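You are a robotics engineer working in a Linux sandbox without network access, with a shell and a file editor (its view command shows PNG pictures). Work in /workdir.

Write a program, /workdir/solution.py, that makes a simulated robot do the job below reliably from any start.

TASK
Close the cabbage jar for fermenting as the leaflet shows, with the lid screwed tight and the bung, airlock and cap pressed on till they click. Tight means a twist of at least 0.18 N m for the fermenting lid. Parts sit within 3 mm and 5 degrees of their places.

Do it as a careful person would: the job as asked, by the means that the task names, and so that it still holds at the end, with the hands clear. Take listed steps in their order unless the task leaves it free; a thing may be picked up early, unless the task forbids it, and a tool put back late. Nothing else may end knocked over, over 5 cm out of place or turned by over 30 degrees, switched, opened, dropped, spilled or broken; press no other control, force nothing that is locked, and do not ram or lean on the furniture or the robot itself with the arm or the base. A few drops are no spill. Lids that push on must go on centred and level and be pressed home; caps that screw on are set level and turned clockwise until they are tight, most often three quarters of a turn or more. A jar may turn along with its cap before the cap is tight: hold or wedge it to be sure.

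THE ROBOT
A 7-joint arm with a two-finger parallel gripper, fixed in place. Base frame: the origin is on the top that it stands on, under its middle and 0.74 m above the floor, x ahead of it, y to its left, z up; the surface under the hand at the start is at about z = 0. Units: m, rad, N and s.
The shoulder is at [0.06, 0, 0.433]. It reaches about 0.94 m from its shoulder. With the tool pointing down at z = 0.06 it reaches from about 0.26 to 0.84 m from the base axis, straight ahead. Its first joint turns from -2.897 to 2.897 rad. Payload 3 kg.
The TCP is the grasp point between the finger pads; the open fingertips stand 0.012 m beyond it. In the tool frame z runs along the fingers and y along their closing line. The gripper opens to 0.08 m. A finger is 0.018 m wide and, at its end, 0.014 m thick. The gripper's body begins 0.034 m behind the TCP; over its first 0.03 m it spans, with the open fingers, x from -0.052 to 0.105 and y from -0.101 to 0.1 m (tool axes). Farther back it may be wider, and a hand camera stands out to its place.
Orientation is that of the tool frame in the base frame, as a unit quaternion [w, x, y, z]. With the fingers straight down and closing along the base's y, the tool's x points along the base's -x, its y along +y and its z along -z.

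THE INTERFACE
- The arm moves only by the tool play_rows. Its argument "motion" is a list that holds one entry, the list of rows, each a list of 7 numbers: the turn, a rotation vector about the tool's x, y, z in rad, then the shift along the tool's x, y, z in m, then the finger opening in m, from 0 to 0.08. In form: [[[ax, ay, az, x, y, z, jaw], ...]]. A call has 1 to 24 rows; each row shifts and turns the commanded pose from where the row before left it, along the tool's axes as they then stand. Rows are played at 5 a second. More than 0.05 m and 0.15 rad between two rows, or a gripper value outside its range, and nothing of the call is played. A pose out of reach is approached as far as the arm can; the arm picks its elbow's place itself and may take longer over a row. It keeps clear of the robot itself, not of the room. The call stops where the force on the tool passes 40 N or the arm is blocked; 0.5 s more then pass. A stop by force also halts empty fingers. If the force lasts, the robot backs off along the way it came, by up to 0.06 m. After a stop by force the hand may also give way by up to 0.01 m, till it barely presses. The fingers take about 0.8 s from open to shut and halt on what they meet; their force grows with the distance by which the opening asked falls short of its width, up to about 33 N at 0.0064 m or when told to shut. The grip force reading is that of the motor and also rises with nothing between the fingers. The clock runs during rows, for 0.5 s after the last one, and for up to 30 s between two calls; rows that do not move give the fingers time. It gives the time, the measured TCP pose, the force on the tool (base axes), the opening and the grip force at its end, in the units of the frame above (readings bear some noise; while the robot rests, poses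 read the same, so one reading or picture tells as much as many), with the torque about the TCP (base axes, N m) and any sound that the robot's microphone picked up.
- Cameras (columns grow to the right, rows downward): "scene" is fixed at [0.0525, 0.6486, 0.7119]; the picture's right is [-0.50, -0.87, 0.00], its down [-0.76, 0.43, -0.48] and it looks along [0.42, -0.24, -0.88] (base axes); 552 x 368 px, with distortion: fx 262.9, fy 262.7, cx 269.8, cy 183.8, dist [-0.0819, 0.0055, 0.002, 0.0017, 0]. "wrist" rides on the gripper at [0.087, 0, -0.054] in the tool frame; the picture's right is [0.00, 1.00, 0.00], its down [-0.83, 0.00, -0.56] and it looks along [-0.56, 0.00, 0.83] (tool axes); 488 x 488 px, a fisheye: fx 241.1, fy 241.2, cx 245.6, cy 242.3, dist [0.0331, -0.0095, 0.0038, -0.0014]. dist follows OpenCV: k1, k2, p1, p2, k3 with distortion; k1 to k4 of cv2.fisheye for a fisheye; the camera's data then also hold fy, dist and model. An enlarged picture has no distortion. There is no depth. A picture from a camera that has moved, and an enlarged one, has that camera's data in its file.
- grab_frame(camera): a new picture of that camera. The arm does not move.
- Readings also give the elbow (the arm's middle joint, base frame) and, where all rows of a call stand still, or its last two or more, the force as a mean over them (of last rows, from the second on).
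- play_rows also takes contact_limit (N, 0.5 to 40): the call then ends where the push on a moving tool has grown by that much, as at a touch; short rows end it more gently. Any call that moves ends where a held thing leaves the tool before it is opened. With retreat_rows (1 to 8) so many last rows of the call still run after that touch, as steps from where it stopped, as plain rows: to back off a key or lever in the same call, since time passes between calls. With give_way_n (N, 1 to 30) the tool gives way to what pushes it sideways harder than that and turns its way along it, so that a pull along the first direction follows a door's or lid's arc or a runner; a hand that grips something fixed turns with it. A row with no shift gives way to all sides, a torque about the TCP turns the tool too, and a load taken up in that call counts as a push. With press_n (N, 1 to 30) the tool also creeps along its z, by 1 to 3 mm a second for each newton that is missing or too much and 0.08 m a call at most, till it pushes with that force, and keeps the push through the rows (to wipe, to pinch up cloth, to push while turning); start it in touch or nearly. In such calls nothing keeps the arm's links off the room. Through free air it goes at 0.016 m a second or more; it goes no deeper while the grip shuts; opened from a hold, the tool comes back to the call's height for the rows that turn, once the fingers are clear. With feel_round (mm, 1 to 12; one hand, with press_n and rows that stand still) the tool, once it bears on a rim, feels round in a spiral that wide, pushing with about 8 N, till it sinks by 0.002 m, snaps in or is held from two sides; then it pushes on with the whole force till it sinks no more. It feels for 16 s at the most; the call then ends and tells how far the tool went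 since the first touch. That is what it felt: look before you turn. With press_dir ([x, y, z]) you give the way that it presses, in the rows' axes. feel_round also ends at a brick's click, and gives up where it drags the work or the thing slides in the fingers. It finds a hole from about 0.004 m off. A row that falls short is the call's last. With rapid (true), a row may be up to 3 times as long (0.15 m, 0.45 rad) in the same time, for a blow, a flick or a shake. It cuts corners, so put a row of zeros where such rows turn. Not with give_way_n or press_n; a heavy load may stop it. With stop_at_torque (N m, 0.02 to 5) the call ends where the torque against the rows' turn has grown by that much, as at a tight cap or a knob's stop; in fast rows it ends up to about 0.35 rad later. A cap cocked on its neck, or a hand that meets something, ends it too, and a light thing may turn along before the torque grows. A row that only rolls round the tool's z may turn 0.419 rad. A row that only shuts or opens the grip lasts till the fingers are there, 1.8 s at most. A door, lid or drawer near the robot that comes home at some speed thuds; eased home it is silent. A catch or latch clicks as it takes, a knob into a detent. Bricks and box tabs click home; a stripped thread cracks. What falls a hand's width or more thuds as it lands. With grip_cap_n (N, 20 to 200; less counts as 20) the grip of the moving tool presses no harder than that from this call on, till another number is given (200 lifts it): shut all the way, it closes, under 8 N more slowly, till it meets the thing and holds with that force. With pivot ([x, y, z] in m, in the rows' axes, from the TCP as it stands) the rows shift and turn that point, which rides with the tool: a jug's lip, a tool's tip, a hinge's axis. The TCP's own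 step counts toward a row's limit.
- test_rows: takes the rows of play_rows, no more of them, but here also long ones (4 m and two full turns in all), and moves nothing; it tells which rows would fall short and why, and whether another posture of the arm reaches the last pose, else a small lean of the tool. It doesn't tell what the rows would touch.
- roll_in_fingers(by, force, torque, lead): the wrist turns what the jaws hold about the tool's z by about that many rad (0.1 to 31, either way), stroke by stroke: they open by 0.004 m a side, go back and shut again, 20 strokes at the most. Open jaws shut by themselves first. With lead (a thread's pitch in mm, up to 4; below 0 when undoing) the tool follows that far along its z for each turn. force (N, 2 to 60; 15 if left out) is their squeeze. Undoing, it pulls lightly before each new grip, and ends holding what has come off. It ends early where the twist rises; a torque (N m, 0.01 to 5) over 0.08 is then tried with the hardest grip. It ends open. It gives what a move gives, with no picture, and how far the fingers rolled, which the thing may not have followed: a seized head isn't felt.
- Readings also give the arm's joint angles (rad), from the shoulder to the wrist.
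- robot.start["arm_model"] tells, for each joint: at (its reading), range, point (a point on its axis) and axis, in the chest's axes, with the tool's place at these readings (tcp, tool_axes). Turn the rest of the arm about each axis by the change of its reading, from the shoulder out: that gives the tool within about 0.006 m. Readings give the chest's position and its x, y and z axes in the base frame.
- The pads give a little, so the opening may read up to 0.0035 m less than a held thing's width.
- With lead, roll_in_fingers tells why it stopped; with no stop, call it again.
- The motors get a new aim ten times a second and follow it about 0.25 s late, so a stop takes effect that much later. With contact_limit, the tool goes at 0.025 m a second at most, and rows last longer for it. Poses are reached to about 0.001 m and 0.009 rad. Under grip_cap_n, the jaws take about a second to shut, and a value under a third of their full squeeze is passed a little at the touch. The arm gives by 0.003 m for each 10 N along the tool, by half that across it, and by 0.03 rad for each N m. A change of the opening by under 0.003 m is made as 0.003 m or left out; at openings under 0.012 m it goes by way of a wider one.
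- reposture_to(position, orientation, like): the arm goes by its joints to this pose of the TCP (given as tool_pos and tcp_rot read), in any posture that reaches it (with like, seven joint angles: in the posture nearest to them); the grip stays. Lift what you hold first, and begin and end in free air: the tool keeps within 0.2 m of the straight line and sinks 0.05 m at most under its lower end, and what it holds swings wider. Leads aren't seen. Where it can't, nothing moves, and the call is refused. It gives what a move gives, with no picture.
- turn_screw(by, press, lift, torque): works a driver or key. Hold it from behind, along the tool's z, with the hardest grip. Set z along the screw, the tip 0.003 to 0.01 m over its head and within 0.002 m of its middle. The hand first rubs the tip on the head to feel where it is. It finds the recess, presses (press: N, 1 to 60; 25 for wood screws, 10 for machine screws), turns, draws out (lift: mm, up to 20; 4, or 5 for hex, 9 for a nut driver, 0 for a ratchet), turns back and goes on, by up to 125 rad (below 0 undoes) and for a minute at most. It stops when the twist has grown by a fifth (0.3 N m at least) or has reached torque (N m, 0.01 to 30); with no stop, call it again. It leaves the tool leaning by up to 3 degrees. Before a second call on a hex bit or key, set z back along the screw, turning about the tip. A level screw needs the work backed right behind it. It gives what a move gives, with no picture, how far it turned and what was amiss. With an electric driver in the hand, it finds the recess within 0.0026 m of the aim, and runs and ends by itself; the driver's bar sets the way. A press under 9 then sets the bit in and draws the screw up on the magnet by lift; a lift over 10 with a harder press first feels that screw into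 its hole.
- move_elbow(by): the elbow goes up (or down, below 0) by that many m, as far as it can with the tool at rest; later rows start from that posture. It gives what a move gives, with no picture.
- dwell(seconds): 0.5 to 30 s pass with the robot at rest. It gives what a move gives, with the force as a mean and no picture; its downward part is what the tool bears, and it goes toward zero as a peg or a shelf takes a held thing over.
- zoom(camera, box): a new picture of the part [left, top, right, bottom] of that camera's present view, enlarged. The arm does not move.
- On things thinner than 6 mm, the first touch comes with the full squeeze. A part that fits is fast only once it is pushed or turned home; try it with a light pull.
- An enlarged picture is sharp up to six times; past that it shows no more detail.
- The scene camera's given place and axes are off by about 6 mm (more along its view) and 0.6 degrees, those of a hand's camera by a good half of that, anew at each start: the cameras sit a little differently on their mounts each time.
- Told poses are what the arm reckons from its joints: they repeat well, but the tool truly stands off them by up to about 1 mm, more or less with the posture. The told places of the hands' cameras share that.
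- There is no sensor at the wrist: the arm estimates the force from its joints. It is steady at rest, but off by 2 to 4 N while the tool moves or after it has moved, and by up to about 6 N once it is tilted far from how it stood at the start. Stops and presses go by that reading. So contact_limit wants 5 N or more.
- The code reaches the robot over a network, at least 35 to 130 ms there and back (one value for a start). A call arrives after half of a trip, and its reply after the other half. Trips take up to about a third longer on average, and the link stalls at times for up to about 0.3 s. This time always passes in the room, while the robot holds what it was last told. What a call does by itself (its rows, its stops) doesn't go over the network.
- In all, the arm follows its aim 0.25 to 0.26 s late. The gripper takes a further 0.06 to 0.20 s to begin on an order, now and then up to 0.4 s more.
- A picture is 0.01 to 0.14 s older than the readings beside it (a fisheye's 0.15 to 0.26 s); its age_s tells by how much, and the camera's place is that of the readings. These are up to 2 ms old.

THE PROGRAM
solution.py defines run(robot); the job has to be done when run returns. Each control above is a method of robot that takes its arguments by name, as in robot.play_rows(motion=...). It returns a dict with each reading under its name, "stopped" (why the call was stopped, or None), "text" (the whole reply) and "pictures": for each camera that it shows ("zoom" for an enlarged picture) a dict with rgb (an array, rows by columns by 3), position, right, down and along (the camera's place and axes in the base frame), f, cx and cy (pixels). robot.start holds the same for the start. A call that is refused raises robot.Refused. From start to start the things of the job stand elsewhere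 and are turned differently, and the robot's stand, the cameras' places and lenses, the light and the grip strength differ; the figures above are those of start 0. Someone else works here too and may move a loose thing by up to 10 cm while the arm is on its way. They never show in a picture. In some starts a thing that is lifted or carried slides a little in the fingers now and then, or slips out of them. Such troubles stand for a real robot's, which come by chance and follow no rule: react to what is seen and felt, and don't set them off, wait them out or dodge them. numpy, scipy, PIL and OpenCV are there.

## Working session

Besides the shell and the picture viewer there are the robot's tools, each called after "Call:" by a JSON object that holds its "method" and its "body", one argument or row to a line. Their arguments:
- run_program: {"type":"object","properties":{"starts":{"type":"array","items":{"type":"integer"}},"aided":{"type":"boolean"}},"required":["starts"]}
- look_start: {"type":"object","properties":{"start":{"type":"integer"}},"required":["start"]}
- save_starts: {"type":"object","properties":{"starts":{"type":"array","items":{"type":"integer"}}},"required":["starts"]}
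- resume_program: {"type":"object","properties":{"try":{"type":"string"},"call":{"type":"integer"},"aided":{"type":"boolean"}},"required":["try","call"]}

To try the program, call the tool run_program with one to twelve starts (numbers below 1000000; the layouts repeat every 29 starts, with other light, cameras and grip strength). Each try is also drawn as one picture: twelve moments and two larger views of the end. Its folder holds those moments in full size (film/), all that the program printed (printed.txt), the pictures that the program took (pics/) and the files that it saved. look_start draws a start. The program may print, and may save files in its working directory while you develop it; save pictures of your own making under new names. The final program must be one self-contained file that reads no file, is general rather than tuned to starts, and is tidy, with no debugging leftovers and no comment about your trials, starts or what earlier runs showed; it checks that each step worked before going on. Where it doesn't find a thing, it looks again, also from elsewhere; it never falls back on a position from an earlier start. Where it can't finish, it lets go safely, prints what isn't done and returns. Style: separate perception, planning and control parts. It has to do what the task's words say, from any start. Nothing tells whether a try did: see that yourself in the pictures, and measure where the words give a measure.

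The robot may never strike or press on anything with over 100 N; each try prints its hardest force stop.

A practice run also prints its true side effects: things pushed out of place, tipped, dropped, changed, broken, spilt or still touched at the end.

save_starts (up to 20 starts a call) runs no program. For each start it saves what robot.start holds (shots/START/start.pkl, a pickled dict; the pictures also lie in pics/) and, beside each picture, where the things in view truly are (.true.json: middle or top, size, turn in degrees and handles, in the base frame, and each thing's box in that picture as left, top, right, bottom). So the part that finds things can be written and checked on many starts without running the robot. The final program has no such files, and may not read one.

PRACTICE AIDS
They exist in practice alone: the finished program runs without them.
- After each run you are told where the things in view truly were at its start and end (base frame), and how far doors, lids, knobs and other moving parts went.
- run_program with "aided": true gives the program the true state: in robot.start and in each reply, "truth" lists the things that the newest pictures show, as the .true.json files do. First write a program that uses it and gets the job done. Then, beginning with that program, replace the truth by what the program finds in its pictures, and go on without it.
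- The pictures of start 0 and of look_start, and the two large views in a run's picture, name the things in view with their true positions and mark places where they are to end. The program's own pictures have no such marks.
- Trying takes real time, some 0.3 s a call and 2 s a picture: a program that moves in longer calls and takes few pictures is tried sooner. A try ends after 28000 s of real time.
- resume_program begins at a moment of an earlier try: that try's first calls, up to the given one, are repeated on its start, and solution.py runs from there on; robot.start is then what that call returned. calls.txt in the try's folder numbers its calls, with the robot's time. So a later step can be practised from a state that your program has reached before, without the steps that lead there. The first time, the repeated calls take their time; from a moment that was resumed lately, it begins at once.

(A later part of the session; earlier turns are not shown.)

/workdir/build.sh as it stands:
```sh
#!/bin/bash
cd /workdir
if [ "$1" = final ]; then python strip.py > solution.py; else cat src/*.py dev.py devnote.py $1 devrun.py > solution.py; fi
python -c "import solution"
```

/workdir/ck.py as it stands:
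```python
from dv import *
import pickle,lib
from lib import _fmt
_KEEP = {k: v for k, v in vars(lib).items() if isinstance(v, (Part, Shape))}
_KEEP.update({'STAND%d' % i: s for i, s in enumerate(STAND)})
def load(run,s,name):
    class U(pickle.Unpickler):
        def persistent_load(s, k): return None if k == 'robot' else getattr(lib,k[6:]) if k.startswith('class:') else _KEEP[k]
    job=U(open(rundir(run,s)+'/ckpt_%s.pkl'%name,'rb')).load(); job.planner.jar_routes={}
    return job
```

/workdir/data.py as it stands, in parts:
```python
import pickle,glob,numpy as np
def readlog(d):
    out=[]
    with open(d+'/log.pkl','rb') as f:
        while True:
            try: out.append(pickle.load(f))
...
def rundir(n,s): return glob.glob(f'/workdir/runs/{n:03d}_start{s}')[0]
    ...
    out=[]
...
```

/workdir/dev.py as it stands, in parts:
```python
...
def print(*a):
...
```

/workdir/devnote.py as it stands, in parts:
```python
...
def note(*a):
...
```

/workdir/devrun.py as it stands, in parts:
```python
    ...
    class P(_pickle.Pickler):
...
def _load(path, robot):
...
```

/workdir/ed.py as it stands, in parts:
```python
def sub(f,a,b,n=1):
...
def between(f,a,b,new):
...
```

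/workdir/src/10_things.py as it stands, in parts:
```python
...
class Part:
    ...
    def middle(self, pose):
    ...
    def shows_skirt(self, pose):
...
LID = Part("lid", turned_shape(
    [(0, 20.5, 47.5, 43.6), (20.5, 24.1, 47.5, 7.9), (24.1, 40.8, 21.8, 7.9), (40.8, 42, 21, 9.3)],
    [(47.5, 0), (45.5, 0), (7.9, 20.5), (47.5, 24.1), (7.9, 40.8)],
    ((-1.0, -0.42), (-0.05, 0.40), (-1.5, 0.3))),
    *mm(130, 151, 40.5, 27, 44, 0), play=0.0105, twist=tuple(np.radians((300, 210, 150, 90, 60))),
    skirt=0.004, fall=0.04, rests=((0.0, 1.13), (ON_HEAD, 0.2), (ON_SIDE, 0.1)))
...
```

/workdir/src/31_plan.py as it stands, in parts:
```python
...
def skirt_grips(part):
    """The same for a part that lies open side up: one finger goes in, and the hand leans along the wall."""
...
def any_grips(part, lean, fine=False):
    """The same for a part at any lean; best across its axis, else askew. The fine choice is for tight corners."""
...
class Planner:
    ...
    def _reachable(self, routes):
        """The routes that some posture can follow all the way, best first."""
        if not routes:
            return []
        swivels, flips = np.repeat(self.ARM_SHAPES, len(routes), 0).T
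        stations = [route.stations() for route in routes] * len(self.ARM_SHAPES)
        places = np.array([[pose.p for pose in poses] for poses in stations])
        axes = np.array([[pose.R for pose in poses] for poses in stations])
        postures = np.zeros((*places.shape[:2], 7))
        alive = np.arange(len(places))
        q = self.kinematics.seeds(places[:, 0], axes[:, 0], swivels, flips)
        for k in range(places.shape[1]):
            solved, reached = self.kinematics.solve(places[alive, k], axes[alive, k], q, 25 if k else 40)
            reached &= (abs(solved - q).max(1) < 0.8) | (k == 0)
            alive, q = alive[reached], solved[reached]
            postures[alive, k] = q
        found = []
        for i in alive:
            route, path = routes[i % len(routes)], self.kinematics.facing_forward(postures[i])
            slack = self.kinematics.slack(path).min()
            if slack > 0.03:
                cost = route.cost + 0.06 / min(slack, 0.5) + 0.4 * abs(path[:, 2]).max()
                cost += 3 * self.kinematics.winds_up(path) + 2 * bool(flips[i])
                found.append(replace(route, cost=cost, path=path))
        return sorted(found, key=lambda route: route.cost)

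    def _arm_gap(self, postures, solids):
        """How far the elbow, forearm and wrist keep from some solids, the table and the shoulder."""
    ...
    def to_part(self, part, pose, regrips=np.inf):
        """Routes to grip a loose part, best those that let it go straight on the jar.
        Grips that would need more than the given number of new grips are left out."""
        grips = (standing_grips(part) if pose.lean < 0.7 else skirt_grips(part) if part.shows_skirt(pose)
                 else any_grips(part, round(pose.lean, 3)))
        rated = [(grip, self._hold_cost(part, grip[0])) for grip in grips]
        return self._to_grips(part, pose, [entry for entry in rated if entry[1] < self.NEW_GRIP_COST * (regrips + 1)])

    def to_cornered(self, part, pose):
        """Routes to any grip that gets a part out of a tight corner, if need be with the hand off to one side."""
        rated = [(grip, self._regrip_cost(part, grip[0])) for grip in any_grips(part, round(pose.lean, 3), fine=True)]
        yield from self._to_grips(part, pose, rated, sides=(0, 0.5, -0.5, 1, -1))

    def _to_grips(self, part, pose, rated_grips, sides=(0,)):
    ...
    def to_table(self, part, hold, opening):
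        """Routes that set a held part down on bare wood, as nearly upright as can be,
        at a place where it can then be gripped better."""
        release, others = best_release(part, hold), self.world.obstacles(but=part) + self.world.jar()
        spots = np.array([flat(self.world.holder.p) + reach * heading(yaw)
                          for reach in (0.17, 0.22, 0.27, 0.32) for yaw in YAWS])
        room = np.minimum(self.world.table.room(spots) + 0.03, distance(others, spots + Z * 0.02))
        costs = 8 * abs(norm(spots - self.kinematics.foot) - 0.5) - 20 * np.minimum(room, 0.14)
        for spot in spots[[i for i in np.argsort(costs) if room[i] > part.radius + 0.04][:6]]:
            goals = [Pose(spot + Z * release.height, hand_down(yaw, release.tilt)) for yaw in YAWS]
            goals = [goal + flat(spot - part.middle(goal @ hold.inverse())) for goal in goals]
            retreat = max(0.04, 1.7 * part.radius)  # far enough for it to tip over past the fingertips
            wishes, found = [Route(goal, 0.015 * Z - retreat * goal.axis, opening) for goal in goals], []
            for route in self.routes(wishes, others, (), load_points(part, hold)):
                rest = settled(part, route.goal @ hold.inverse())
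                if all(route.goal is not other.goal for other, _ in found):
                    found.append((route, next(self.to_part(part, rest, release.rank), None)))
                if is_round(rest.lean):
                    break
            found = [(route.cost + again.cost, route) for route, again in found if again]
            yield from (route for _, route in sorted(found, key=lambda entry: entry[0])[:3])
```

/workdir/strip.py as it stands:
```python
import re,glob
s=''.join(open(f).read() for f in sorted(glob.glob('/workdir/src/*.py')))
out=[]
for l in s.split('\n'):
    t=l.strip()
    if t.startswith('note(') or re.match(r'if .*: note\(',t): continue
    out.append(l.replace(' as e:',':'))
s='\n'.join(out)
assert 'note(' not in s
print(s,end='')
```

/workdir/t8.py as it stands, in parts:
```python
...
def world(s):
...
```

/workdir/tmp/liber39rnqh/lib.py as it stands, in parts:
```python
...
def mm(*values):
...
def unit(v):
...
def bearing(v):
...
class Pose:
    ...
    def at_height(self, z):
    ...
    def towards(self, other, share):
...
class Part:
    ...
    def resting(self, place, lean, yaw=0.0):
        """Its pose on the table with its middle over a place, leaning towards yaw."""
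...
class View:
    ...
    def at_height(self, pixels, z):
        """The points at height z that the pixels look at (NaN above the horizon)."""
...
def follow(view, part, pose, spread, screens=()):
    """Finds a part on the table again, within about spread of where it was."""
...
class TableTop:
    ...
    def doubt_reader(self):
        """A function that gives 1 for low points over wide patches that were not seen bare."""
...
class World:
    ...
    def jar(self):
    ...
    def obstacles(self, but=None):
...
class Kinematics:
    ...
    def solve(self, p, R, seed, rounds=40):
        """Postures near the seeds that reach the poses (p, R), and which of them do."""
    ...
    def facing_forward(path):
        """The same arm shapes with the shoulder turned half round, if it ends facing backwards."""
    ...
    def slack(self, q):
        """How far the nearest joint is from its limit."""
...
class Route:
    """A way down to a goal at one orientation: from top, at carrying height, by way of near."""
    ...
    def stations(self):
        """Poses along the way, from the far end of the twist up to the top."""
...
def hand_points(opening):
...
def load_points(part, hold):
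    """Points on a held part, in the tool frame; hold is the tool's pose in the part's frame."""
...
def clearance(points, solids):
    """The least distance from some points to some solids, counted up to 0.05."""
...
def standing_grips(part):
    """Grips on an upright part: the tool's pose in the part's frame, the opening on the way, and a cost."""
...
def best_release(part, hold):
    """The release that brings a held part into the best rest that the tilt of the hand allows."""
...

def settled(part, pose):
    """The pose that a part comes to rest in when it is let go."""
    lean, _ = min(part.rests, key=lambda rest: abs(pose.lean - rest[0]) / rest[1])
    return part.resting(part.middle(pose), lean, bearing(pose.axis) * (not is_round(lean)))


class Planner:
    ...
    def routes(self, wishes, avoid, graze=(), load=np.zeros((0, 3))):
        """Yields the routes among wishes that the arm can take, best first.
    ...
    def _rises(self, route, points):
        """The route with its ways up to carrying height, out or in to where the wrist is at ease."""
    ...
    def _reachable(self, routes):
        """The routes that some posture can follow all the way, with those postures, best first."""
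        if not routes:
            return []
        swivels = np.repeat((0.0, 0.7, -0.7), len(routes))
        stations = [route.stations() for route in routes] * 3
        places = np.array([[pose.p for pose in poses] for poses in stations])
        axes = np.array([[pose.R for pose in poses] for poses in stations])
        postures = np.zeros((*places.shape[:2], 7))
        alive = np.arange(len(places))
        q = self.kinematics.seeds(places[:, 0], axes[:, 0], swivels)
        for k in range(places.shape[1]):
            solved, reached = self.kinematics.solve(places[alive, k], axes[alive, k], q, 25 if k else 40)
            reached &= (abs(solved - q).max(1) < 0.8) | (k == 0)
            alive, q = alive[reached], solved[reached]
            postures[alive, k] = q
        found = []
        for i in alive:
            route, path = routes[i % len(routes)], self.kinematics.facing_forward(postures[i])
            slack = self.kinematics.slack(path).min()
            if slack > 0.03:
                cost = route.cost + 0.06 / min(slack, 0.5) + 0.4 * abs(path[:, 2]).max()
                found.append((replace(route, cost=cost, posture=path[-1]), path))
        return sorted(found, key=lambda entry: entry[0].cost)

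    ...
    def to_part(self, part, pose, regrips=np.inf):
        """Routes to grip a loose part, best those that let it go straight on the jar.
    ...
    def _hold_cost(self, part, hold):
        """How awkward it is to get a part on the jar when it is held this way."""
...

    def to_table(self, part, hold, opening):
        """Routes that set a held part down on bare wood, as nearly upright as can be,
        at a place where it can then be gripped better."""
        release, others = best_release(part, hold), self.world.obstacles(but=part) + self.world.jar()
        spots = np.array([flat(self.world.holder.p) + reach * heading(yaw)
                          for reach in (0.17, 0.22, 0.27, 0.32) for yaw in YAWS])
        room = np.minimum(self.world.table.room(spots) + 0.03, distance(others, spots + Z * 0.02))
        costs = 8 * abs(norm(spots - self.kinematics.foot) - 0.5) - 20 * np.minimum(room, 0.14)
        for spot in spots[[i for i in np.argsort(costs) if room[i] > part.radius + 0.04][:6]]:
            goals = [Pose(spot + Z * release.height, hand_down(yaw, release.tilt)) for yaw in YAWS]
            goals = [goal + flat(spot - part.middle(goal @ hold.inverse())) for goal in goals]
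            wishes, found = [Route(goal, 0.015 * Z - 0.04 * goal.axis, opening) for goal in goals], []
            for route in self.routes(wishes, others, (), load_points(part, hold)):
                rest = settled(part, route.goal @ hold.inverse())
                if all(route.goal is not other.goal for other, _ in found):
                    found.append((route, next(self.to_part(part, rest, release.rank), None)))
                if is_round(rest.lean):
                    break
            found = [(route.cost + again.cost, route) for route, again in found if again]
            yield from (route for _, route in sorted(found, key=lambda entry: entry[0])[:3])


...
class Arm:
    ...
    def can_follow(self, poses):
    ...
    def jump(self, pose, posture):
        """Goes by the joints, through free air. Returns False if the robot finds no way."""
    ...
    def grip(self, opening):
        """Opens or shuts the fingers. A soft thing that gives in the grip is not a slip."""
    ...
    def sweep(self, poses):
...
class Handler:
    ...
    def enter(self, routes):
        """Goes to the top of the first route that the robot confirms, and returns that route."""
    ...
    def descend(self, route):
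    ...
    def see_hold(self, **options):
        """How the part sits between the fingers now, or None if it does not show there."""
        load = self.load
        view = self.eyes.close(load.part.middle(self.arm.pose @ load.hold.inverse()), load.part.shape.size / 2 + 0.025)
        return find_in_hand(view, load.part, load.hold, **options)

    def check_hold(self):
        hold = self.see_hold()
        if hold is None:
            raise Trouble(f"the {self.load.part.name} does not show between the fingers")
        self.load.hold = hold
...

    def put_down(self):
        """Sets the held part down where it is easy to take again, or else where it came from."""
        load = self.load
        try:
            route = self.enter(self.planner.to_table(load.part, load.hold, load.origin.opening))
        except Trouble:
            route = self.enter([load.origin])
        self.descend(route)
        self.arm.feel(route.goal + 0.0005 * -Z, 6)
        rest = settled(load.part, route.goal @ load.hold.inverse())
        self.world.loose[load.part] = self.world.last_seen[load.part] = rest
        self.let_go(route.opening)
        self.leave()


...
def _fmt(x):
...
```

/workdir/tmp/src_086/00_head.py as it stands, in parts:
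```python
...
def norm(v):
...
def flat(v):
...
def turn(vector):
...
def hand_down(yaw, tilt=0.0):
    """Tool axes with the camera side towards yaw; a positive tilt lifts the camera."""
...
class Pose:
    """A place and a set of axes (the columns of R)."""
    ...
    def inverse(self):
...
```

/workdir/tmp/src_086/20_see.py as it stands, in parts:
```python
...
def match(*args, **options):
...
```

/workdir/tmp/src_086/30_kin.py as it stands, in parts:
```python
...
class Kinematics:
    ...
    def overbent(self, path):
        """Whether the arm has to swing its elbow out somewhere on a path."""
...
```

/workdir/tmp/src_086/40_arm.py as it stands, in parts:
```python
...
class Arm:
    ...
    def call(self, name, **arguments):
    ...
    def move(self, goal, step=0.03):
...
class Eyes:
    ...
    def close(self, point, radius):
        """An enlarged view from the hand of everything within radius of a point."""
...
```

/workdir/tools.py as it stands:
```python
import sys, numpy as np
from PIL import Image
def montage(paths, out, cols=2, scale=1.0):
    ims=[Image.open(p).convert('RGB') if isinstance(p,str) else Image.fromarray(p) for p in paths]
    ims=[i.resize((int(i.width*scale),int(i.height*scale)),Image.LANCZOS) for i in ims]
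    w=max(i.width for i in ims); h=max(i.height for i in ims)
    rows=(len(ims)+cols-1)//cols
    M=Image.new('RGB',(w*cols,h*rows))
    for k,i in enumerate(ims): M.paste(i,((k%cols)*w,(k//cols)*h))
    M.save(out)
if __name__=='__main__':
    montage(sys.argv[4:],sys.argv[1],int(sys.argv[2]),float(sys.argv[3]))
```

View /workdir/tmp/m1.png

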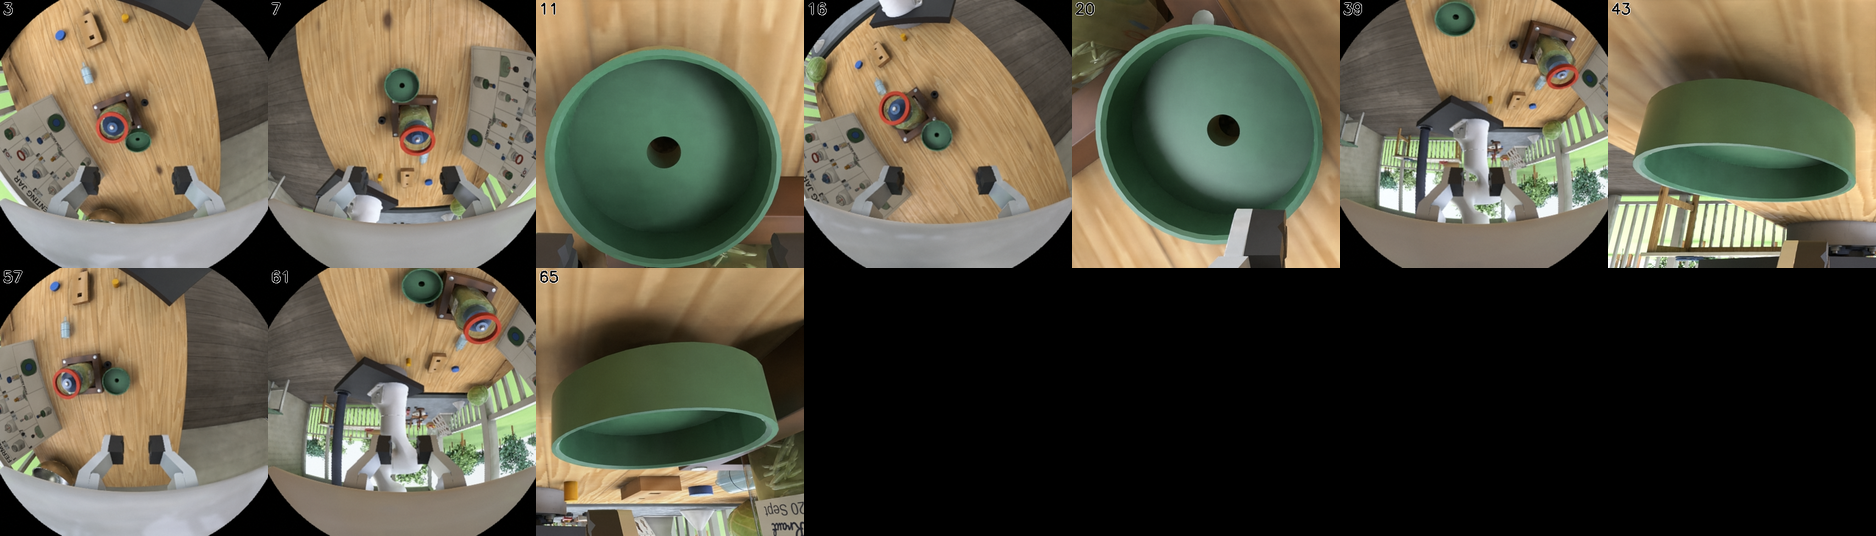

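```bash
cd /workdir && python lg.py 89 119 22-33 | cut -c1-230; echo; python lg.py 89 119 45-54 | cut -c1-260; echo; python lg.py 89 119 67-76 | cut -c1-260
```

```text
22 play_rows {'contact_limit': 9, 'rows': 3, 'sum': [-0.003, 0.0016, 0.0016, 0.0001, -0.0004, 0.0239], 'jaw': np.float64(0.02)} -> [0.554, 0.2955, 0.0448] 0.0201 [1.3, -2.4, 1.0] [0.31, -0.02, -0.32]  
23 play_rows {'contact_limit': 9, 'rows': 1, 'sum': [0.0016, -0.0004, -0.0053, 0.0005, -0.0002, 0.0089], 'jaw': np.float64(0.02)} -> [0.5485, 0.2929, 0.0384] 0.0201 [3.1, -2.9, -1.2] [0.26, 0.21, -0.37]  
24 play_rows {'rows': 1, 'sum': [0.0, 0.0, 0.0, 0.0, 0.0, 0.0], 'jaw': np.float64(0.0)} -> [0.5486, 0.2928, 0.038] 0.0031 [2.2, -3.7, -1.5] [0.4, 0.22, -0.42]  
25 play_rows {'rows': 4, 'sum': [0.0, 0.0, 0.0, 0.0002, 0.0001, -0.0549], 'jaw': np.float64(0.0)} -> [0.5781, 0.3049, 0.0816] 0.0031 [2.3, -3.9, -0.4] [0.32, 0.1, -0.5]  
26 play_rows {'rows': 7, 'sum': [0.0, 0.0, 0.0, 0.1142, -0.0266, -0.1622], 'jaw': np.float64(0.0)} -> [0.5779, 0.3066, 0.2825] 0.0031 [1.0, -3.5, -3.4] [0.22, 0.19, -0.43]  
27 reposture_to {'position': [0.426, 0.389, 0.25], 'like': [0.816, 0.269, -0.085, 2.231, 0.629, 0.769, 1.033]} -> [0.4262, 0.3896, 0.2498] 0.0031 [1.9, -3.0, 0.2] [0.27, 0.17, 0.07]  
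28 test_rows {'rows': 6, 'sum': [-0.0023, 0.0012, -0.0014, -0.053, -0.0001, 0.2056], 'jaw': np.float64(0.0)} ->  every row is in reach
29 play_rows {'rows': 3, 'sum': [-0.0023, 0.0012, -0.0014, -0.0331, -0.0001, 0.0778], 'jaw': np.float64(0.0)} -> [0.4265, 0.389, 0.1655] 0.0031 [-0.7, -4.7, 0.5] [0.45, -0.15, -0.11]  
30 play_rows {'rows': 4, 'sum': [0.0016, 0.0018, 0.002, -0.0137, -0.0001, 0.0336], 'jaw': np.float64(0.0)} -> [0.4259, 0.3893, 0.1292] 0.0031 [0.0, -2.9, 0.6] [0.2, -0.09, -0.04]  
31 play_rows {'contact_limit': 6, 'rows': 10, 'sum': [0.0035, 0.0006, 0.0016, -0.0045, -0.0, 0.0908], 'jaw': np.float64(0.0)} -> [0.4031, 0.4117, 0.0431] 0.0031 [1.5, -2.7, -1.1] [0.39, 0.08, -0.04]  
32 play_rows {'contact_limit': 6, 'rows': 4, 'sum': [-0.0083, -0.0008, 0.0019, -0.0022, 0.0005, 0.0032], 'jaw': np.float64(0.0)} -> [0.4044, 0.4117, 0.0397] 0.0031 [2.3, -2.7, -0.5] [0.36, 0.17, -0.09]  
33 play_rows {'rows': 1, 'sum': [0.0, 0.0, 0.0, 0.0, 0.0, 0.0], 'jaw': np.float64(0.02)} -> [0.4044, 0.4116, 0.0396] 0.0201 [2.1, -2.8, -0.7] [0.33, 0.17, -0.08]  

45 play_rows {'contact_limit': 9, 'rows': 3, 'sum': [0.0004, -0.0008, -0.0059, 0.0005, -0.0005, 0.0244], 'jaw': np.float64(0.02)} -> [0.4066, 0.3519, 0.0467] 0.0201 [1.8, -1.3, 1.1] [0.18, -0.1, -0.29]  
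46 play_rows {'contact_limit': 9, 'rows': 1, 'sum': [-0.0037, 0.0073, 0.0056, -0.0003, -0.0001, 0.0088], 'jaw': np.float64(0.02)} -> [0.4022, 0.3487, 0.0399] 0.0201 [1.9, -2.8, 1.1] [0.29, 0.03, -0.31]  
47 play_rows {'rows': 1, 'sum': [0.0, 0.0, 0.0, 0.0, 0.0, 0.0], 'jaw': np.float64(0.0)} -> [0.4022, 0.3487, 0.04] 0.0037 [2.0, -3.0, 1.2] [0.27, 0.02, -0.31]  
48 play_rows {'rows': 4, 'sum': [0.0, 0.0, 0.0, 0.0002, 0.0002, -0.0549], 'jaw': np.float64(0.0)} -> [0.4249, 0.3717, 0.0839] 0.0037 [1.1, -3.3, -1.9] [0.17, 0.07, -0.4]  
49 play_rows {'rows': 8, 'sum': [0.0, 0.0, 0.0, -0.1261, 0.0015, -0.1709], 'jaw': np.float64(0.0)} -> [0.4256, 0.3707, 0.2966] 0.0037 [1.5, -2.7, -1.2] [0.13, -0.01, -0.4]  
50 reposture_to {'position': [0.478, 0.37, 0.301], 'like': [0.421, 0.757, -0.051, 1.594, 1.014, 1.956, 0.629]} -> [0.4785, 0.3697, 0.3012] 0.0037 [1.3, -6.2, 0.7] [0.18, 0.05, -0.8]  
51 test_rows {'rows': 7, 'sum': [-0.0068, -0.0004, -0.0052, -0.2412, 0.0009, 0.1081], 'jaw': np.float64(0.0)} ->  every row is in reach
52 play_rows {'rows': 7, 'sum': [-0.0068, -0.0004, -0.0052, -0.1811, 0.0011, 0.0207], 'jaw': np.float64(0.0)} -> [0.4787, 0.3722, 0.1185] 0.0 [-0.7, -5.1, 0.0] [0.23, -0.05, -0.8] thud stopped in row 7: the held thing left the tool; the commanded pose is now t
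53 play_rows {'rows': 1, 'sum': [0.0, 0.0, 0.0, 0.0, 0.0, 0.0], 'jaw': np.float64(0.02)} -> [0.4786, 0.3722, 0.1184] 0.0201 [-0.3, -5.1, 0.1] [0.22, -0.08, -0.82]  
54 play_rows {'rows': 9, 'sum': [0.0, 0.0, 0.0, 0.2565, -0.001, -0.0285], 'jaw': np.float64(0.02)} -> [0.4786, 0.37, 0.3771] 0.0201 [1.1, -6.0, 0.3] [0.22, -0.05, -0.8]  

67 play_rows {'contact_limit': 9, 'rows': 3, 'sum': [-0.0056, -0.0006, -0.0003, -0.0003, 0.0006, 0.0251], 'jaw': np.float64(0.02)} -> [0.4114, 0.2894, 0.0461] 0.0201 [1.3, -4.4, -1.3] [0.27, 0.08, -0.33]  
68 play_rows {'contact_limit': 9, 'rows': 1, 'sum': [-0.0063, 0.0012, -0.0001, -0.0001, 0.0002, 0.0077], 'jaw': np.float64(0.02)} -> [0.4085, 0.2856, 0.0402] 0.0201 [3.5, -3.8, -2.0] [0.26, 0.27, -0.51]  
69 play_rows {'rows': 1, 'sum': [0.0, 0.0, 0.0, 0.0, 0.0, 0.0], 'jaw': np.float64(0.0)} -> [0.4084, 0.2855, 0.0399] 0.0037 [3.5, -3.8, -1.9] [0.27, 0.27, -0.51]  
70 play_rows {'rows': 4, 'sum': [0.0, 0.0, 0.0, -0.0, 0.0002, -0.0551], 'jaw': np.float64(0.0)} -> [0.4311, 0.3089, 0.0846] 0.0037 [-0.6, -4.3, 0.6] [0.26, -0.27, -0.47]  
71 play_rows {'rows': 8, 'sum': [0.0, 0.0, 0.0, -0.1262, 0.0004, -0.1701], 'jaw': np.float64(0.0)} -> [0.4305, 0.3092, 0.2967] 0.0037 [1.7, -2.5, -1.6] [0.17, 0.08, -0.29]  
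72 reposture_to {'position': [0.363, 0.486, 0.301], 'like': [1.272, 0.894, 0.079, 1.349, -0.955, 2.113, -0.652]} REFUSED it found no way there; nothing moved
73 reposture_to {'position': [0.471, 0.278, 0.328], 'like': [0.882, 0.21, -0.012, 2.158, -0.828, 1.349, -2.259]} -> [0.4707, 0.2777, 0.3281] 0.0037 [2.8, -1.5, -2.3] [0.07, -0.15, -0.4]  
74 reposture_to {'position': [0.461, 0.35, 0.375], 'like': [1.097, 0.056, -0.076, 2.407, -1.594, 1.186, -1.335]} -> [0.4608, 0.3497, 0.3757] 0.0037 [1.9, -1.4, -2.8] [0.08, -0.52, -0.08]  
75 reposture_to {'position': [0.342, 0.434, 0.377], 'like': [1.312, -0.097, -0.141, 2.657, -2.359, 1.024, -0.411]} -> [0.3531, 0.4298, 0.3779] 0.0 [0.8, -0.3, 0.7] [0.24, -0.03, 0.0] thud the held thing left the tool; the commanded pose is now the measured one
76 play_rows {'rows': 1, 'sum': [0.0, 0.0, 0.0, 0.0, 0.0, 0.0], 'jaw': np.float64(0.08)} -> [0.353, 0.4299, 0.3779] 0.08 [1.3, -0.1, 0.9] [0.26, -0.03, 0.02] thud, thud  
```

```bash
cd /workdir && cat src/30_kin.py; python - <<'E'
from data import *
log=readlog(rundir(88,119)); import numpy as np
m=log[0][2]['arm_model']; print([j['range'] for j in m['joints']] if 'joints' in m else m)
E
sed -n 234,238p runs/089_start119/calls.txt
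```

```text
# ======================================================================================
# Planning
# ======================================================================================

class Kinematics:
    """Forward and inverse kinematics from the arm model, for many postures at once."""

    JOINT_MARGIN = 0.06
    EXTRA_BEND = 0.13  # of the elbow; the arm makes up for this much by swinging the elbow out

    def __init__(self, start):
        model = start["arm_model"]
        chest = Pose(start["chest position"], np.transpose(start["chest axes"]))
        self.rest = np.array(model["at"])
        self.low, self.high = np.transpose(model["range"])
        self.high[3] += self.EXTRA_BEND
        self.points = chest @ np.array(model["point"])
        self.axes = unit(np.array(model["axis"]) @ chest.R.T)
        tool_axes = Rotation.from_matrix(np.transpose(model["tool_axes"])).as_matrix()
        self.tool = chest @ Pose(model["tcp"], tool_axes)
        self.cross = np.array([np.cross(np.eye(3), axis) for axis in self.axes])
        self.foot = flat(self.points[0])

    def chain(self, q):
        """Joint places (n, 7, 3), joint axes (n, 7, 3), TCP places and tool axes."""
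        q = np.atleast_2d(q)
        R = np.broadcast_to(np.eye(3), (len(q), 3, 3))
        shift = np.zeros((len(q), 3))
        places, axes = [], []
        for j, K in enumerate(self.cross):
            place = shift + R @ self.points[j]
            places.append(place)
            axes.append(R @ self.axes[j])
            angle = (q[:, j] - self.rest[j])[:, None, None]
            R = R @ (np.eye(3) + np.sin(angle) * K + (1 - np.cos(angle)) * (K @ K))
            shift = place - R @ self.points[j]
        return np.stack(places, 1), np.stack(axes, 1), shift + R @ self.tool.p, R @ self.tool.R

    def pose(self, q):
        _, _, p, R = self.chain(q)
        return Pose(p[0], R[0])

    def solve(self, p, R, seed, rounds=40):
        """Postures near the seeds that reach the poses (p, R), and which of them do."""
        low, high = self.low + self.JOINT_MARGIN, self.high - self.JOINT_MARGIN
        q = np.clip(np.atleast_2d(seed), low, high)
        p, R = np.broadcast_to(p, (len(q), 3)), np.broadcast_to(R, (len(q), 3, 3))
        reached = np.zeros(len(q), bool)
        for _ in range(rounds):
            todo = np.flatnonzero(~reached)
            if not len(todo):
                break
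            places, axes, tcp, tool = self.chain(q[todo])
            error = np.c_[p[todo] - tcp, 0.3 * turn_vector(R[todo] @ tool.transpose(0, 2, 1))]
            reached[todo] = norm(error) < 3e-4
            columns = np.concatenate([np.cross(axes, tcp[:, None] - places), 0.3 * axes], 2)
            for _ in range(2):
                normal = columns.transpose(0, 2, 1) @ columns + 2e-4 * np.eye(6)
                step = (columns @ np.linalg.solve(normal, error[..., None]))[..., 0]
                stuck = ((q[todo] <= low) & (step < 0)) | ((q[todo] >= high) & (step > 0))
                if not stuck.any():
                    break
                columns = columns * ~stuck[..., None]
            step *= np.minimum(1, 0.4 / np.maximum(abs(step).max(1), 1e-9))[:, None]
            q[todo] = np.clip(q[todo] + step, low, high)
        return q, reached

    def seeds(self, p, R, swivel, flip):
        """Elbow-up postures from which to solve for the poses; swivel leans the elbow, flip rolls the forearm."""
        p, R = np.atleast_2d(p), np.reshape(R, (-1, 3, 3))
        wrist = p - WRIST * R[:, :, 2] - self.foot
        reach = norm(flat(wrist))
        q = np.zeros((len(p), 7))
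        q[:, 0] = bearing(wrist) - swivel
        q[:, 1] = np.interp(reach, (0.2, 0.5, 0.8), (-0.3, 0.4, 1.1))
        q[:, 2] = swivel
        q[:, 3] = np.interp(reach, (0.2, 0.5, 0.8), (2.8, 2.1, 0.8))
        q[:, 4] = flip
        q[:, 5] = np.where(flip, 0.3, np.interp(reach, (0.2, 0.5, 0.8), (0.3, 0.7, 1.2)))
        left = self.chain(q)[3].transpose(0, 2, 1) @ R
        roll = np.arctan2(left[:, 1, 0] - left[:, 0, 1], left[:, 0, 0] + left[:, 1, 1])
        middle = (self.low[6] + self.high[6]) / 2
        q[:, 6] = middle + wrap(roll - middle)
        return q

    def unfolded(self, q, swing):
        """A posture with the hand high and pointing down, to the side where a given posture has the wrist."""
        azimuth = np.clip(bearing(self.chain(q)[0][0, 4] - self.foot) + swing, self.low[0], self.high[0])
        return np.array([azimuth, -0.1, 0.0, 2.2, 0.0, 1.04, q[6]])

    @staticmethod
    def facing_forward(path):
        """The same arm shapes with the shoulder turned half round, if it ends facing backwards."""
        if abs(path[-1, 2]) < np.pi / 2:
            return path
        twin = path * (1, -1, 1, 1, 1, 1, 1)
        twin[:, [0, 2]] -= np.pi * np.sign(path[-1, [0, 2]])
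        return twin

    def overbent(self, path):
        """Whether the arm has to swing its elbow out somewhere on a path."""
        return path[:, 3].max() > self.high[3] - self.EXTRA_BEND - 0.02

    def winds_up(self, path):
        """Whether the elbow has to swing out while the upper arm passes the upright; the shoulder then spins."""
        return self.overbent(path) and path[:, 1].max() > -0.12

    def drifted(self, path):
        """The postures that the arm may drift into on a path. An elbow that is off the middle keeps to its side."""
        if not self.overbent(path):
            return path
        _, _, p, R = self.chain(path)
        swivels = (np.sign(path[0, 2]),) if abs(path[:, 2]).min() > 0.3 else (1, -1)
        return np.concatenate([self.solve(p, R, path + (swivel - path[:, 2:3]) * (-1, 0, 1, 0, 0, 0, 0))[0]
                               for swivel in swivels])

    def slack(self, q):
        """How far the nearest joint is from its limit."""
        return np.minimum(q - self.low, self.high - q).min(-1)
{'at': [0.111, -0.13753, -0.14713, 2.62637, -0.03421, 0.65031, -0.00855], 'range': [[-2.86234, 2.86234], [-1.72788, 1.72788], [-2.86234, 2.86234], [0.10472, 3.03687], [-2.86234, 2.86234], [-0.57596, 3.12414], [-3.64774, 2.07694]], 'point': [[0.06, 0.0, 0.0], [0.06, 0.0, 0.0], [0.017, -0.0048, 0.3131], [0.0986, -0.0079, 0.3242], [0.397, -0.0131, 0.0689], [0.397, -0.0131, 0.0689], [0.4851, -0.0138, -0.038]], 'axis': [[0.0, 0.0, 1.0], [-0.1108, 0.9938, 0.0], [-0.1362, -0.0152, 0.9906], [0.0346, 0.9992, 0.0201], [0.6063, -0.005, -0.7952], [0.0075, 1.0, -0.0006], [0.0012, -0.0006, -1.0]], 'slides': [False, False, False, False, False, False, False], 'tcp': [0.4853, -0.0139, -0.138], 'tool_axes': [[-1.0, -0.0011, -0.0012], [-0.0011, 1.0, -0.0007],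 [0.0012, -0.0006, -1.0]]}
234 377.8 s play_rows
235 378.7 s play_rows
236 379.9 s play_rows
237 381.2 s play_rows
238 384.7 s play_rows
```

```bash
cd /workdir && cat > x23.py <<'E'

def run(robot):
    job = _load('/workdir/runs/088_start119/ckpt_lid.pkl', robot)
    arm = job.arm
    arm.reading = robot.start; arm.jaw = 0.0; job.route = None
    note("=====", "lid")
    start = arm.pose
    best_ = None
    for side in (1, -1):
        hold = Pose(0.002 * Z, turn(Y * np.pi)) @ Pose(side * Y * 0.0455, hand_down(0.0, -0.64))
        if norm(flat((start @ hold.inverse()).p - (0.44, 0.315, 0))) < 0.03: best_ = hold
    hold = best_
    def look(tag):
        view = job.eyes.close(LID.middle(arm.pose @ hold.inverse()), 0.08)
        tool = view.tool
        pose = tool @ hold.inverse()
        for spread in (0.25, 0.08):
            fit = match([view], LID.shape, pose, (0.003, 0.001, 0.003, 0.05, spread, 0.05), axes=tool.R, pivot=tool.p); pose = fit.pose
        h = fit.pose.inverse() @ tool
        note(tag, fit, "tcp in lid", np.hypot(*h.p[:2]) * 1000, h.p[2] * 1000, "axis in tool", np.degrees(fit.pose.axis @ tool.R), arm.opening, arm.reading['time'])
    look("gripped")
    arm.move(start + 0.04 * Z, step=0.012); look("lifted")
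    arm.call("dwell", seconds=8); look("waited")
    for angle in (0.6, 1.2, 1.5):
        arm.move(Pose(start.p + 0.04 * Z, start.R @ turn(Y * angle))); look("turned %.1f" % angle)
        arm.at_rest = False; arm.call("dwell", seconds=8); look("waited")
E
./build.sh "x23.py"
```

```text
(no output)
```

Call:
{"method": "resume_program", "body": {
  "try": "089_start119",
  "call": 236
}}

```text
start 119: the program ran to its end; ended at 433 s after 25 calls; force stops 0; side effects: kr lid is still touched; picture: runs/090_start119/film.png
truly, at the start (base frame, m): follower disc middle [0.516, 0.321, 0.025], turned -12.0 degrees; stoneware weight middle [0.636, 0.538, 0.02], turned -75.0 degrees; rim seal middle [0.747, 0.467, 0.006], turned 130.0 degrees; airlock bell middle [0.179, 0.021, 0.016], turned 24.0 degrees; fermenting lid middle [0.68, 0.297, 0.021], turned -121.0 degrees; rubber bung middle [0.423, 0.209, 0.011], turned 56.0 degrees; airlock middle [0.409, -0.021, 0.017], turned -139.0 degrees; airlock cap middle [0.308, -0.189, 0.008], turned -15.0 degrees; cabbage jar middle [0.506, 0.145, 0.079], turned -135.0 degrees; leaflet middle [0.738, -0.029, 0.133], turned -128.0 degrees; drying block middle [0.262, -0.078, 0.011], turned -135.0 degrees
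truly, at the end (base frame, m): follower disc middle [0.507, 0.144, 0.119], turned 15.0 degrees; stoneware weight middle [0.507, 0.144, 0.119], turned 75.0 degrees; rim seal middle [0.506, 0.144, 0.146], turned -58.0 degrees; airlock bell middle [0.179, 0.021, 0.016], turned 24.0 degrees; fermenting lid middle [0.383, 0.393, 0.074], turned -42.0 degrees; airlock cap middle [0.308, -0.189, 0.008], turned -15.0 degrees; cabbage jar middle [0.506, 0.145, 0.079], turned -135.0 degrees
```

```bash
cd /workdir && cut -c1-200 runs/090_start119/dev.txt; python sh.py 90 119 z 0.5
```

```text
  . 0 ===== lid
  . 2 gripped <e0.31 c-0.00 s0.68> tcp in lid 49.61 5.148 axis in tool [48.17 6.36 30.37] 0.0037 380.9
  . 5 lifted <e0.41 c0.00 s0.83> tcp in lid 44.92 0.2018 axis in tool [42.36 5.1 38.24] 0.0037 383.8
  . 7 waited <e0.36 c-0.03 s0.87> tcp in lid 46.6 3.27 axis in tool [41.3 3.72 39.54] 0.0037 383.8
  . 10 turned 0.6 <e0.24 c0.05 s0.87> tcp in lid 44.07 -0.2854 axis in tool [42.91 1.35 37.94] 0.0037 395.7
  . 13 waited <e0.14 c-0.00 s0.89> tcp in lid 47.19 0.6153 axis in tool [43.58 0.2 37.2] 0.0037 405.7
  . 16 turned 1.2 <e0.32 c0.04 s0.89> tcp in lid 45.17 -0.255 axis in tool [42.68 2.13 38.17] 0.0037 410.3
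  . 19 waited <e0.28 c0.04 s0.94> tcp in lid 45.01 -0.3074 axis in tool [42.42 2.44 38.44] 0.0037 420.3
  . 22 turned 1.5 <e0.45 c0.01 s0.68> tcp in lid 48.42 10.6 axis in tool [38.3 4.49 42.37] 0.0037 423
  . 25 waited <e0.32 c-0.01 s0.79> tcp in lid 45.15 1.945 axis in tool [44.63 5.56 35.5] 0.0037 432.9
  . 25 cpu 2.868 MB 146
```

View /workdir/tmp/m1.png

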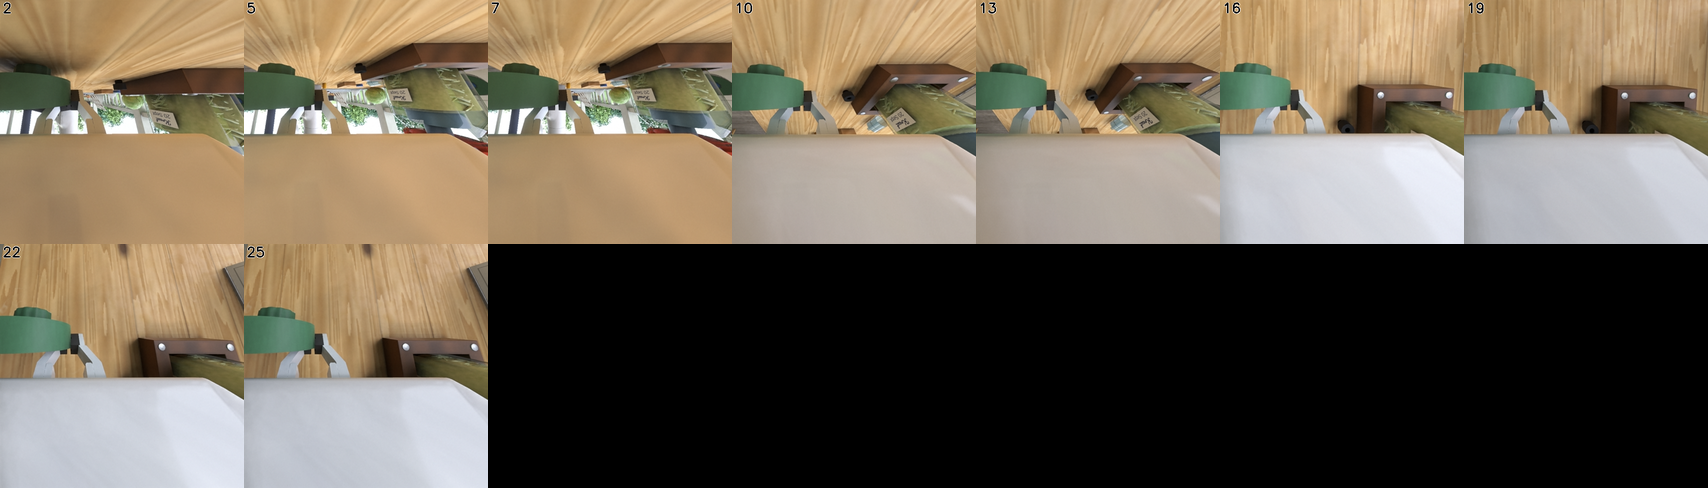

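```bash
cd /workdir && python - <<'E'
from ed import *
sub('kin','''    def seeds(self, p, R, swivel, flip):''','''    def follow(self, chains, seeds):
        """Solves equally long chains of poses without a jump. Gives the postures for each chain that works out."""
        places = np.array([[pose.p for pose in poses] for poses in chains])
        axes = np.array([[pose.R for pose in poses] for poses in chains])
        postures, alive, q = np.zeros((*places.shape[:2], 7)), np.arange(len(chains)), seeds
        for k in range(places.shape[1]):
            solved, reached = self.solve(places[alive, k], axes[alive, k], q, 25 if k else 40)
            reached &= (abs(solved - q).max(1) < 0.8) | (k == 0)
            alive, q = alive[reached], solved[reached]
            postures[alive, k] = q
        return {i: postures[i] for i in alive}

    def seeds(self, p, R, swivel, flip):''')
between('plan','''        stations = [route.stations() for route in routes] * len''','''            slack = self.kinematics.slack(path).min()''','''        chains, found = [route.stations() for route in routes] * len(self.ARM_SHAPES), []
        seeds = self.kinematics.seeds([poses[0].p for poses in chains], [poses[0].R for poses in chains], swivels, flips)
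        for i, postures in self.kinematics.follow(chains, seeds).items():
            route, path = routes[i % len(routes)], self.kinematics.facing_forward(postures)
''')
sub('plan','''        grips = (standing_grips(part) if pose.lean < 0.7 else skirt_grips(part) if part.shows_skirt(pose)
                 else any_grips(part, round(pose.lean, 3)))
        rated = [(grip, self._hold_cost(part, grip[0])) for grip in grips]
        return self._to_grips(part, pose, [entry for entry in rated if entry[1] < self.NEW_GRIP_COST * (regrips + 1)])
''','''        grips = (standing_grips(part) if pose.lean < 0.7 else skirt_grips(part) if part.shows_skirt(pose)
                 else any_grips(part, round(pose.lean, 3)))
        rated = [(grip, self._hold_cost(part, grip[0])) for grip in grips]
        rated = [entry for entry in rated if entry[1] < self.NEW_GRIP_COST * (regrips + 1)]
        for route in self._to_grips(part, pose, rated):
            hold = pose.inverse() @ route.goal
            if not turns_over(part, hold) or self.turning_over(part, hold, route.path[3], route.opening):
                yield route
''')
sub('plan','''def settled(part, pose):''','''def turns_over(part, hold):
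    """Whether this is a grip on the skirt by which an upturned part can be tipped on to its foot."""
    return part.shows_skirt(Pose(R=hold.R @ hand_down(0.0))) and best_release(part, hold).rank == 0


def away_from(part, goal, opening):
    """The route by which the hand leaves a part on the table; it lets the part tip over past the fingertips."""
    return Route(goal, 0.015 * Z - max(0.04, 1.7 * part.radius) * goal.axis, opening)


def settled(part, pose):''')
sub('plan','''            retreat = max(0.04, 1.7 * part.radius)  # far enough for it to tip over past the fingertips
            wishes, found = [Route(goal, 0.015 * Z - retreat * goal.axis, opening) for goal in goals], []
''','''            wishes, found = [away_from(part, goal, opening) for goal in goals], []
''')
sub('plan','''    def to_table(self, part, hold, opening):''','''    def turning_over(self, part, hold, posture, opening):
        """An arc of poses that turns a held part over where it is, low above the table,
        and the route by which the hand then leaves it. None if there is no room for that."""
        start, release, hand = self.kinematics.pose(posture), best_release(part, hold), hand_points(opening)
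        laden, solids = np.r_[hand, load_points(part, hold)], self.world.obstacles(but=part) + self.world.jar()
        goal = Pose(start.at_height(release.height).p, hand_down(bearing(start.R[:, 0]), release.tilt))
        arc = [start.towards(goal, share) for share in np.linspace(0, 1, 23)[1:]]
        arc = [pose + Z * max(0.0, 0.012 - (pose @ laden)[:, 2].min()) for pose in arc]
        route = self._rises(away_from(part, goal, opening), hand)[0]
        path = self.kinematics.follow([arc + route.stations()], posture).get(0)
        if path is None or self.kinematics.overbent(path) or self._arm_gap(path, solids) < 0:
            return None
        swept = [pose @ laden for pose in arc] + [pose @ hand for pose in route.stations()]
        if min(clearance(points, solids) for points in swept) < 0.012 or self.world.table.doubt_reader()(goal.p):
            return None
        return arc, replace(route, path=path[len(arc):])

    def to_table(self, part, hold, opening):''')
sub('job','''        load = self.load
        try:
            route = self.enter(self.planner.to_table(load.part, load.hold, load.origin.opening))
        except NoWay:
            route = self.enter([load.origin])
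        self.descend(route)
        if not self.arm.feel''','''        load = self.load
        if not self.turn_over():
            try:
                self.descend(self.enter(self.planner.to_table(load.part, load.hold, load.origin.opening)))
            except NoWay:
                self.descend(self.enter([load.origin]))
        route = self.route
        if not self.arm.feel''')
sub('job','''    def put_down(self):''','''    def turn_over(self):
        """Swings an upturned part round on the spot, if its grip and the room allow. Returns whether it did."""
        part, hold = self.load.part, self.load.hold
        way = turns_over(part, hold) and self.planner.turning_over(part, hold, self.arm.joints, self.load.origin.opening)
        if not way or not self.arm.can_follow(way[0][1::2] + way[1].stations()):
            return False
        note("turning over", way[1])
        self.arm.sweep(way[0])
        self.route = way[1]
        return True

    def put_down(self):''')
E
cat > t81.py <<'E'
from ck import *
from lib import _fmt
import builtins
job=load(88,119,'lid'); w,P=job.world,job.planner
for pose in [Pose(mm(558.6,249.9,46.4),turn(unit(np.cross(Z,[-10.2,-10.3,-55.4]))*2.886))]+[LID.resting(np.array([*xy,0]),np.pi) for xy in ((0.44,0.315),(0.5,0.35),(0.44,0.25),(0.68,0.3),(0.7,0.45),(0.25,0.25),(0.35,0.1))]:
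  w.loose[LID]=pose; t0=time.time(); builtins.print(_fmt(pose))
  R=list(itertools.islice(P.to_part(LID,pose),2))
  for r in R:
    hold=pose.inverse()@r.goal; builtins.print('  ',_fmt(r),round(r.gap,4),best_release(LID,hold).rank,turns_over(LID,hold),round(time.time()-t0))
  if R and not turns_over(LID,pose.inverse()@R[0].goal):
    hold=pose.inverse()@R[0].goal; del w.loose[LID]
    for r in itertools.islice(P.to_table(LID,hold,0.02),1): builtins.print('     down',_fmt(r),(r.goal@hold.inverse()).lean,round(time.time()-t0))
E
python t81.py
```

```text
(558.6 249.9 46.4 | -10.2 -10.3 -55.4)
   [cost 5.52 goal [546. 293.  39.] yaw 12 tilt -30 tw 0.0 REGRIP q [ 0.5  0.6  0.   1.4  0.   1.7 -2.9]] 0.0379 1 False 1
   [cost 5.52 goal [546. 293.  39.] yaw -169 tilt 36 tw 0.0 REGRIP q [0.5 0.7 0.  1.3 0.  1.8 0.3]] 0.038 1 False 1Traceback (most recent call last):
  File "/workdir/t81.py", line 12, in <module>
    for r in itertools.islice(P.to_table(LID,hold,0.02),1): builtins.print('     down',_fmt(r),(r.goal@hold.inverse()).lean,round(time.time()-t0))
             ~~~~~~~~~~~~~~~~^^^^^^^^^^^^^^^^^^^^^^^^^^^^^
  File "/workdir/tmp/lib50ce7a6j/lib.py", line 1660, in to_table
    found.append((route, next(self.to_part(part, rest, release.rank), None)))
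                         ~~~~^^^^^^^^^^^^^^^^^^^^^^^^^^^^^^^^^^^^^^^^^^^^^^
  File "/workdir/tmp/lib50ce7a6j/lib.py", line 1576, in to_part
    if not turns_over(part, hold) or self.turning_over(part, hold, route.path[3], route.opening):
                                     ~~~~~~~~~~~~~~~~~^^^^^^^^^^^^^^^^^^^^^^^^^^^^^^^^^^^^^^^^^^
  File "/workdir/tmp/lib50ce7a6j/lib.py", line 1641, in turning_over
    if min(clearance(points, solids) for points in swept) < 0.012 or self.world.table.doubt_reader()(goal.p):
                                                                     ~~~~~~~~~~~~~~~~~~~~~~~~~~~~~~~^^^^^^^^
  File "/workdir/tmp/lib50ce7a6j/lib.py", line 902, in <lambda>
    return lambda points: self._read(plan, points) * (points[..., 2] < 0.16)
                          ~~~~~~~~~~^^^^^^^^^^^^^^
  File "/workdir/tmp/lib50ce7a6j/lib.py", line 880, in _read
    return sample(plan, points[..., :2] / self.CELL + self.HALF)
  File "/workdir/tmp/lib50ce7a6j/lib.py", line 541, in sample
    return values[:len(points)].reshape(*np.shape(pixels)[:-1], *image.shape[2:])
           ~~~~~~~~~~~~~~~~~~~~~~~~~~~~^^^^^^^^^^^^^^^^^^^^^^^^^^^^^^^^^^^^^^^^^^
TypeError: reshape() takes exactly 1 argument (0 given)
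```

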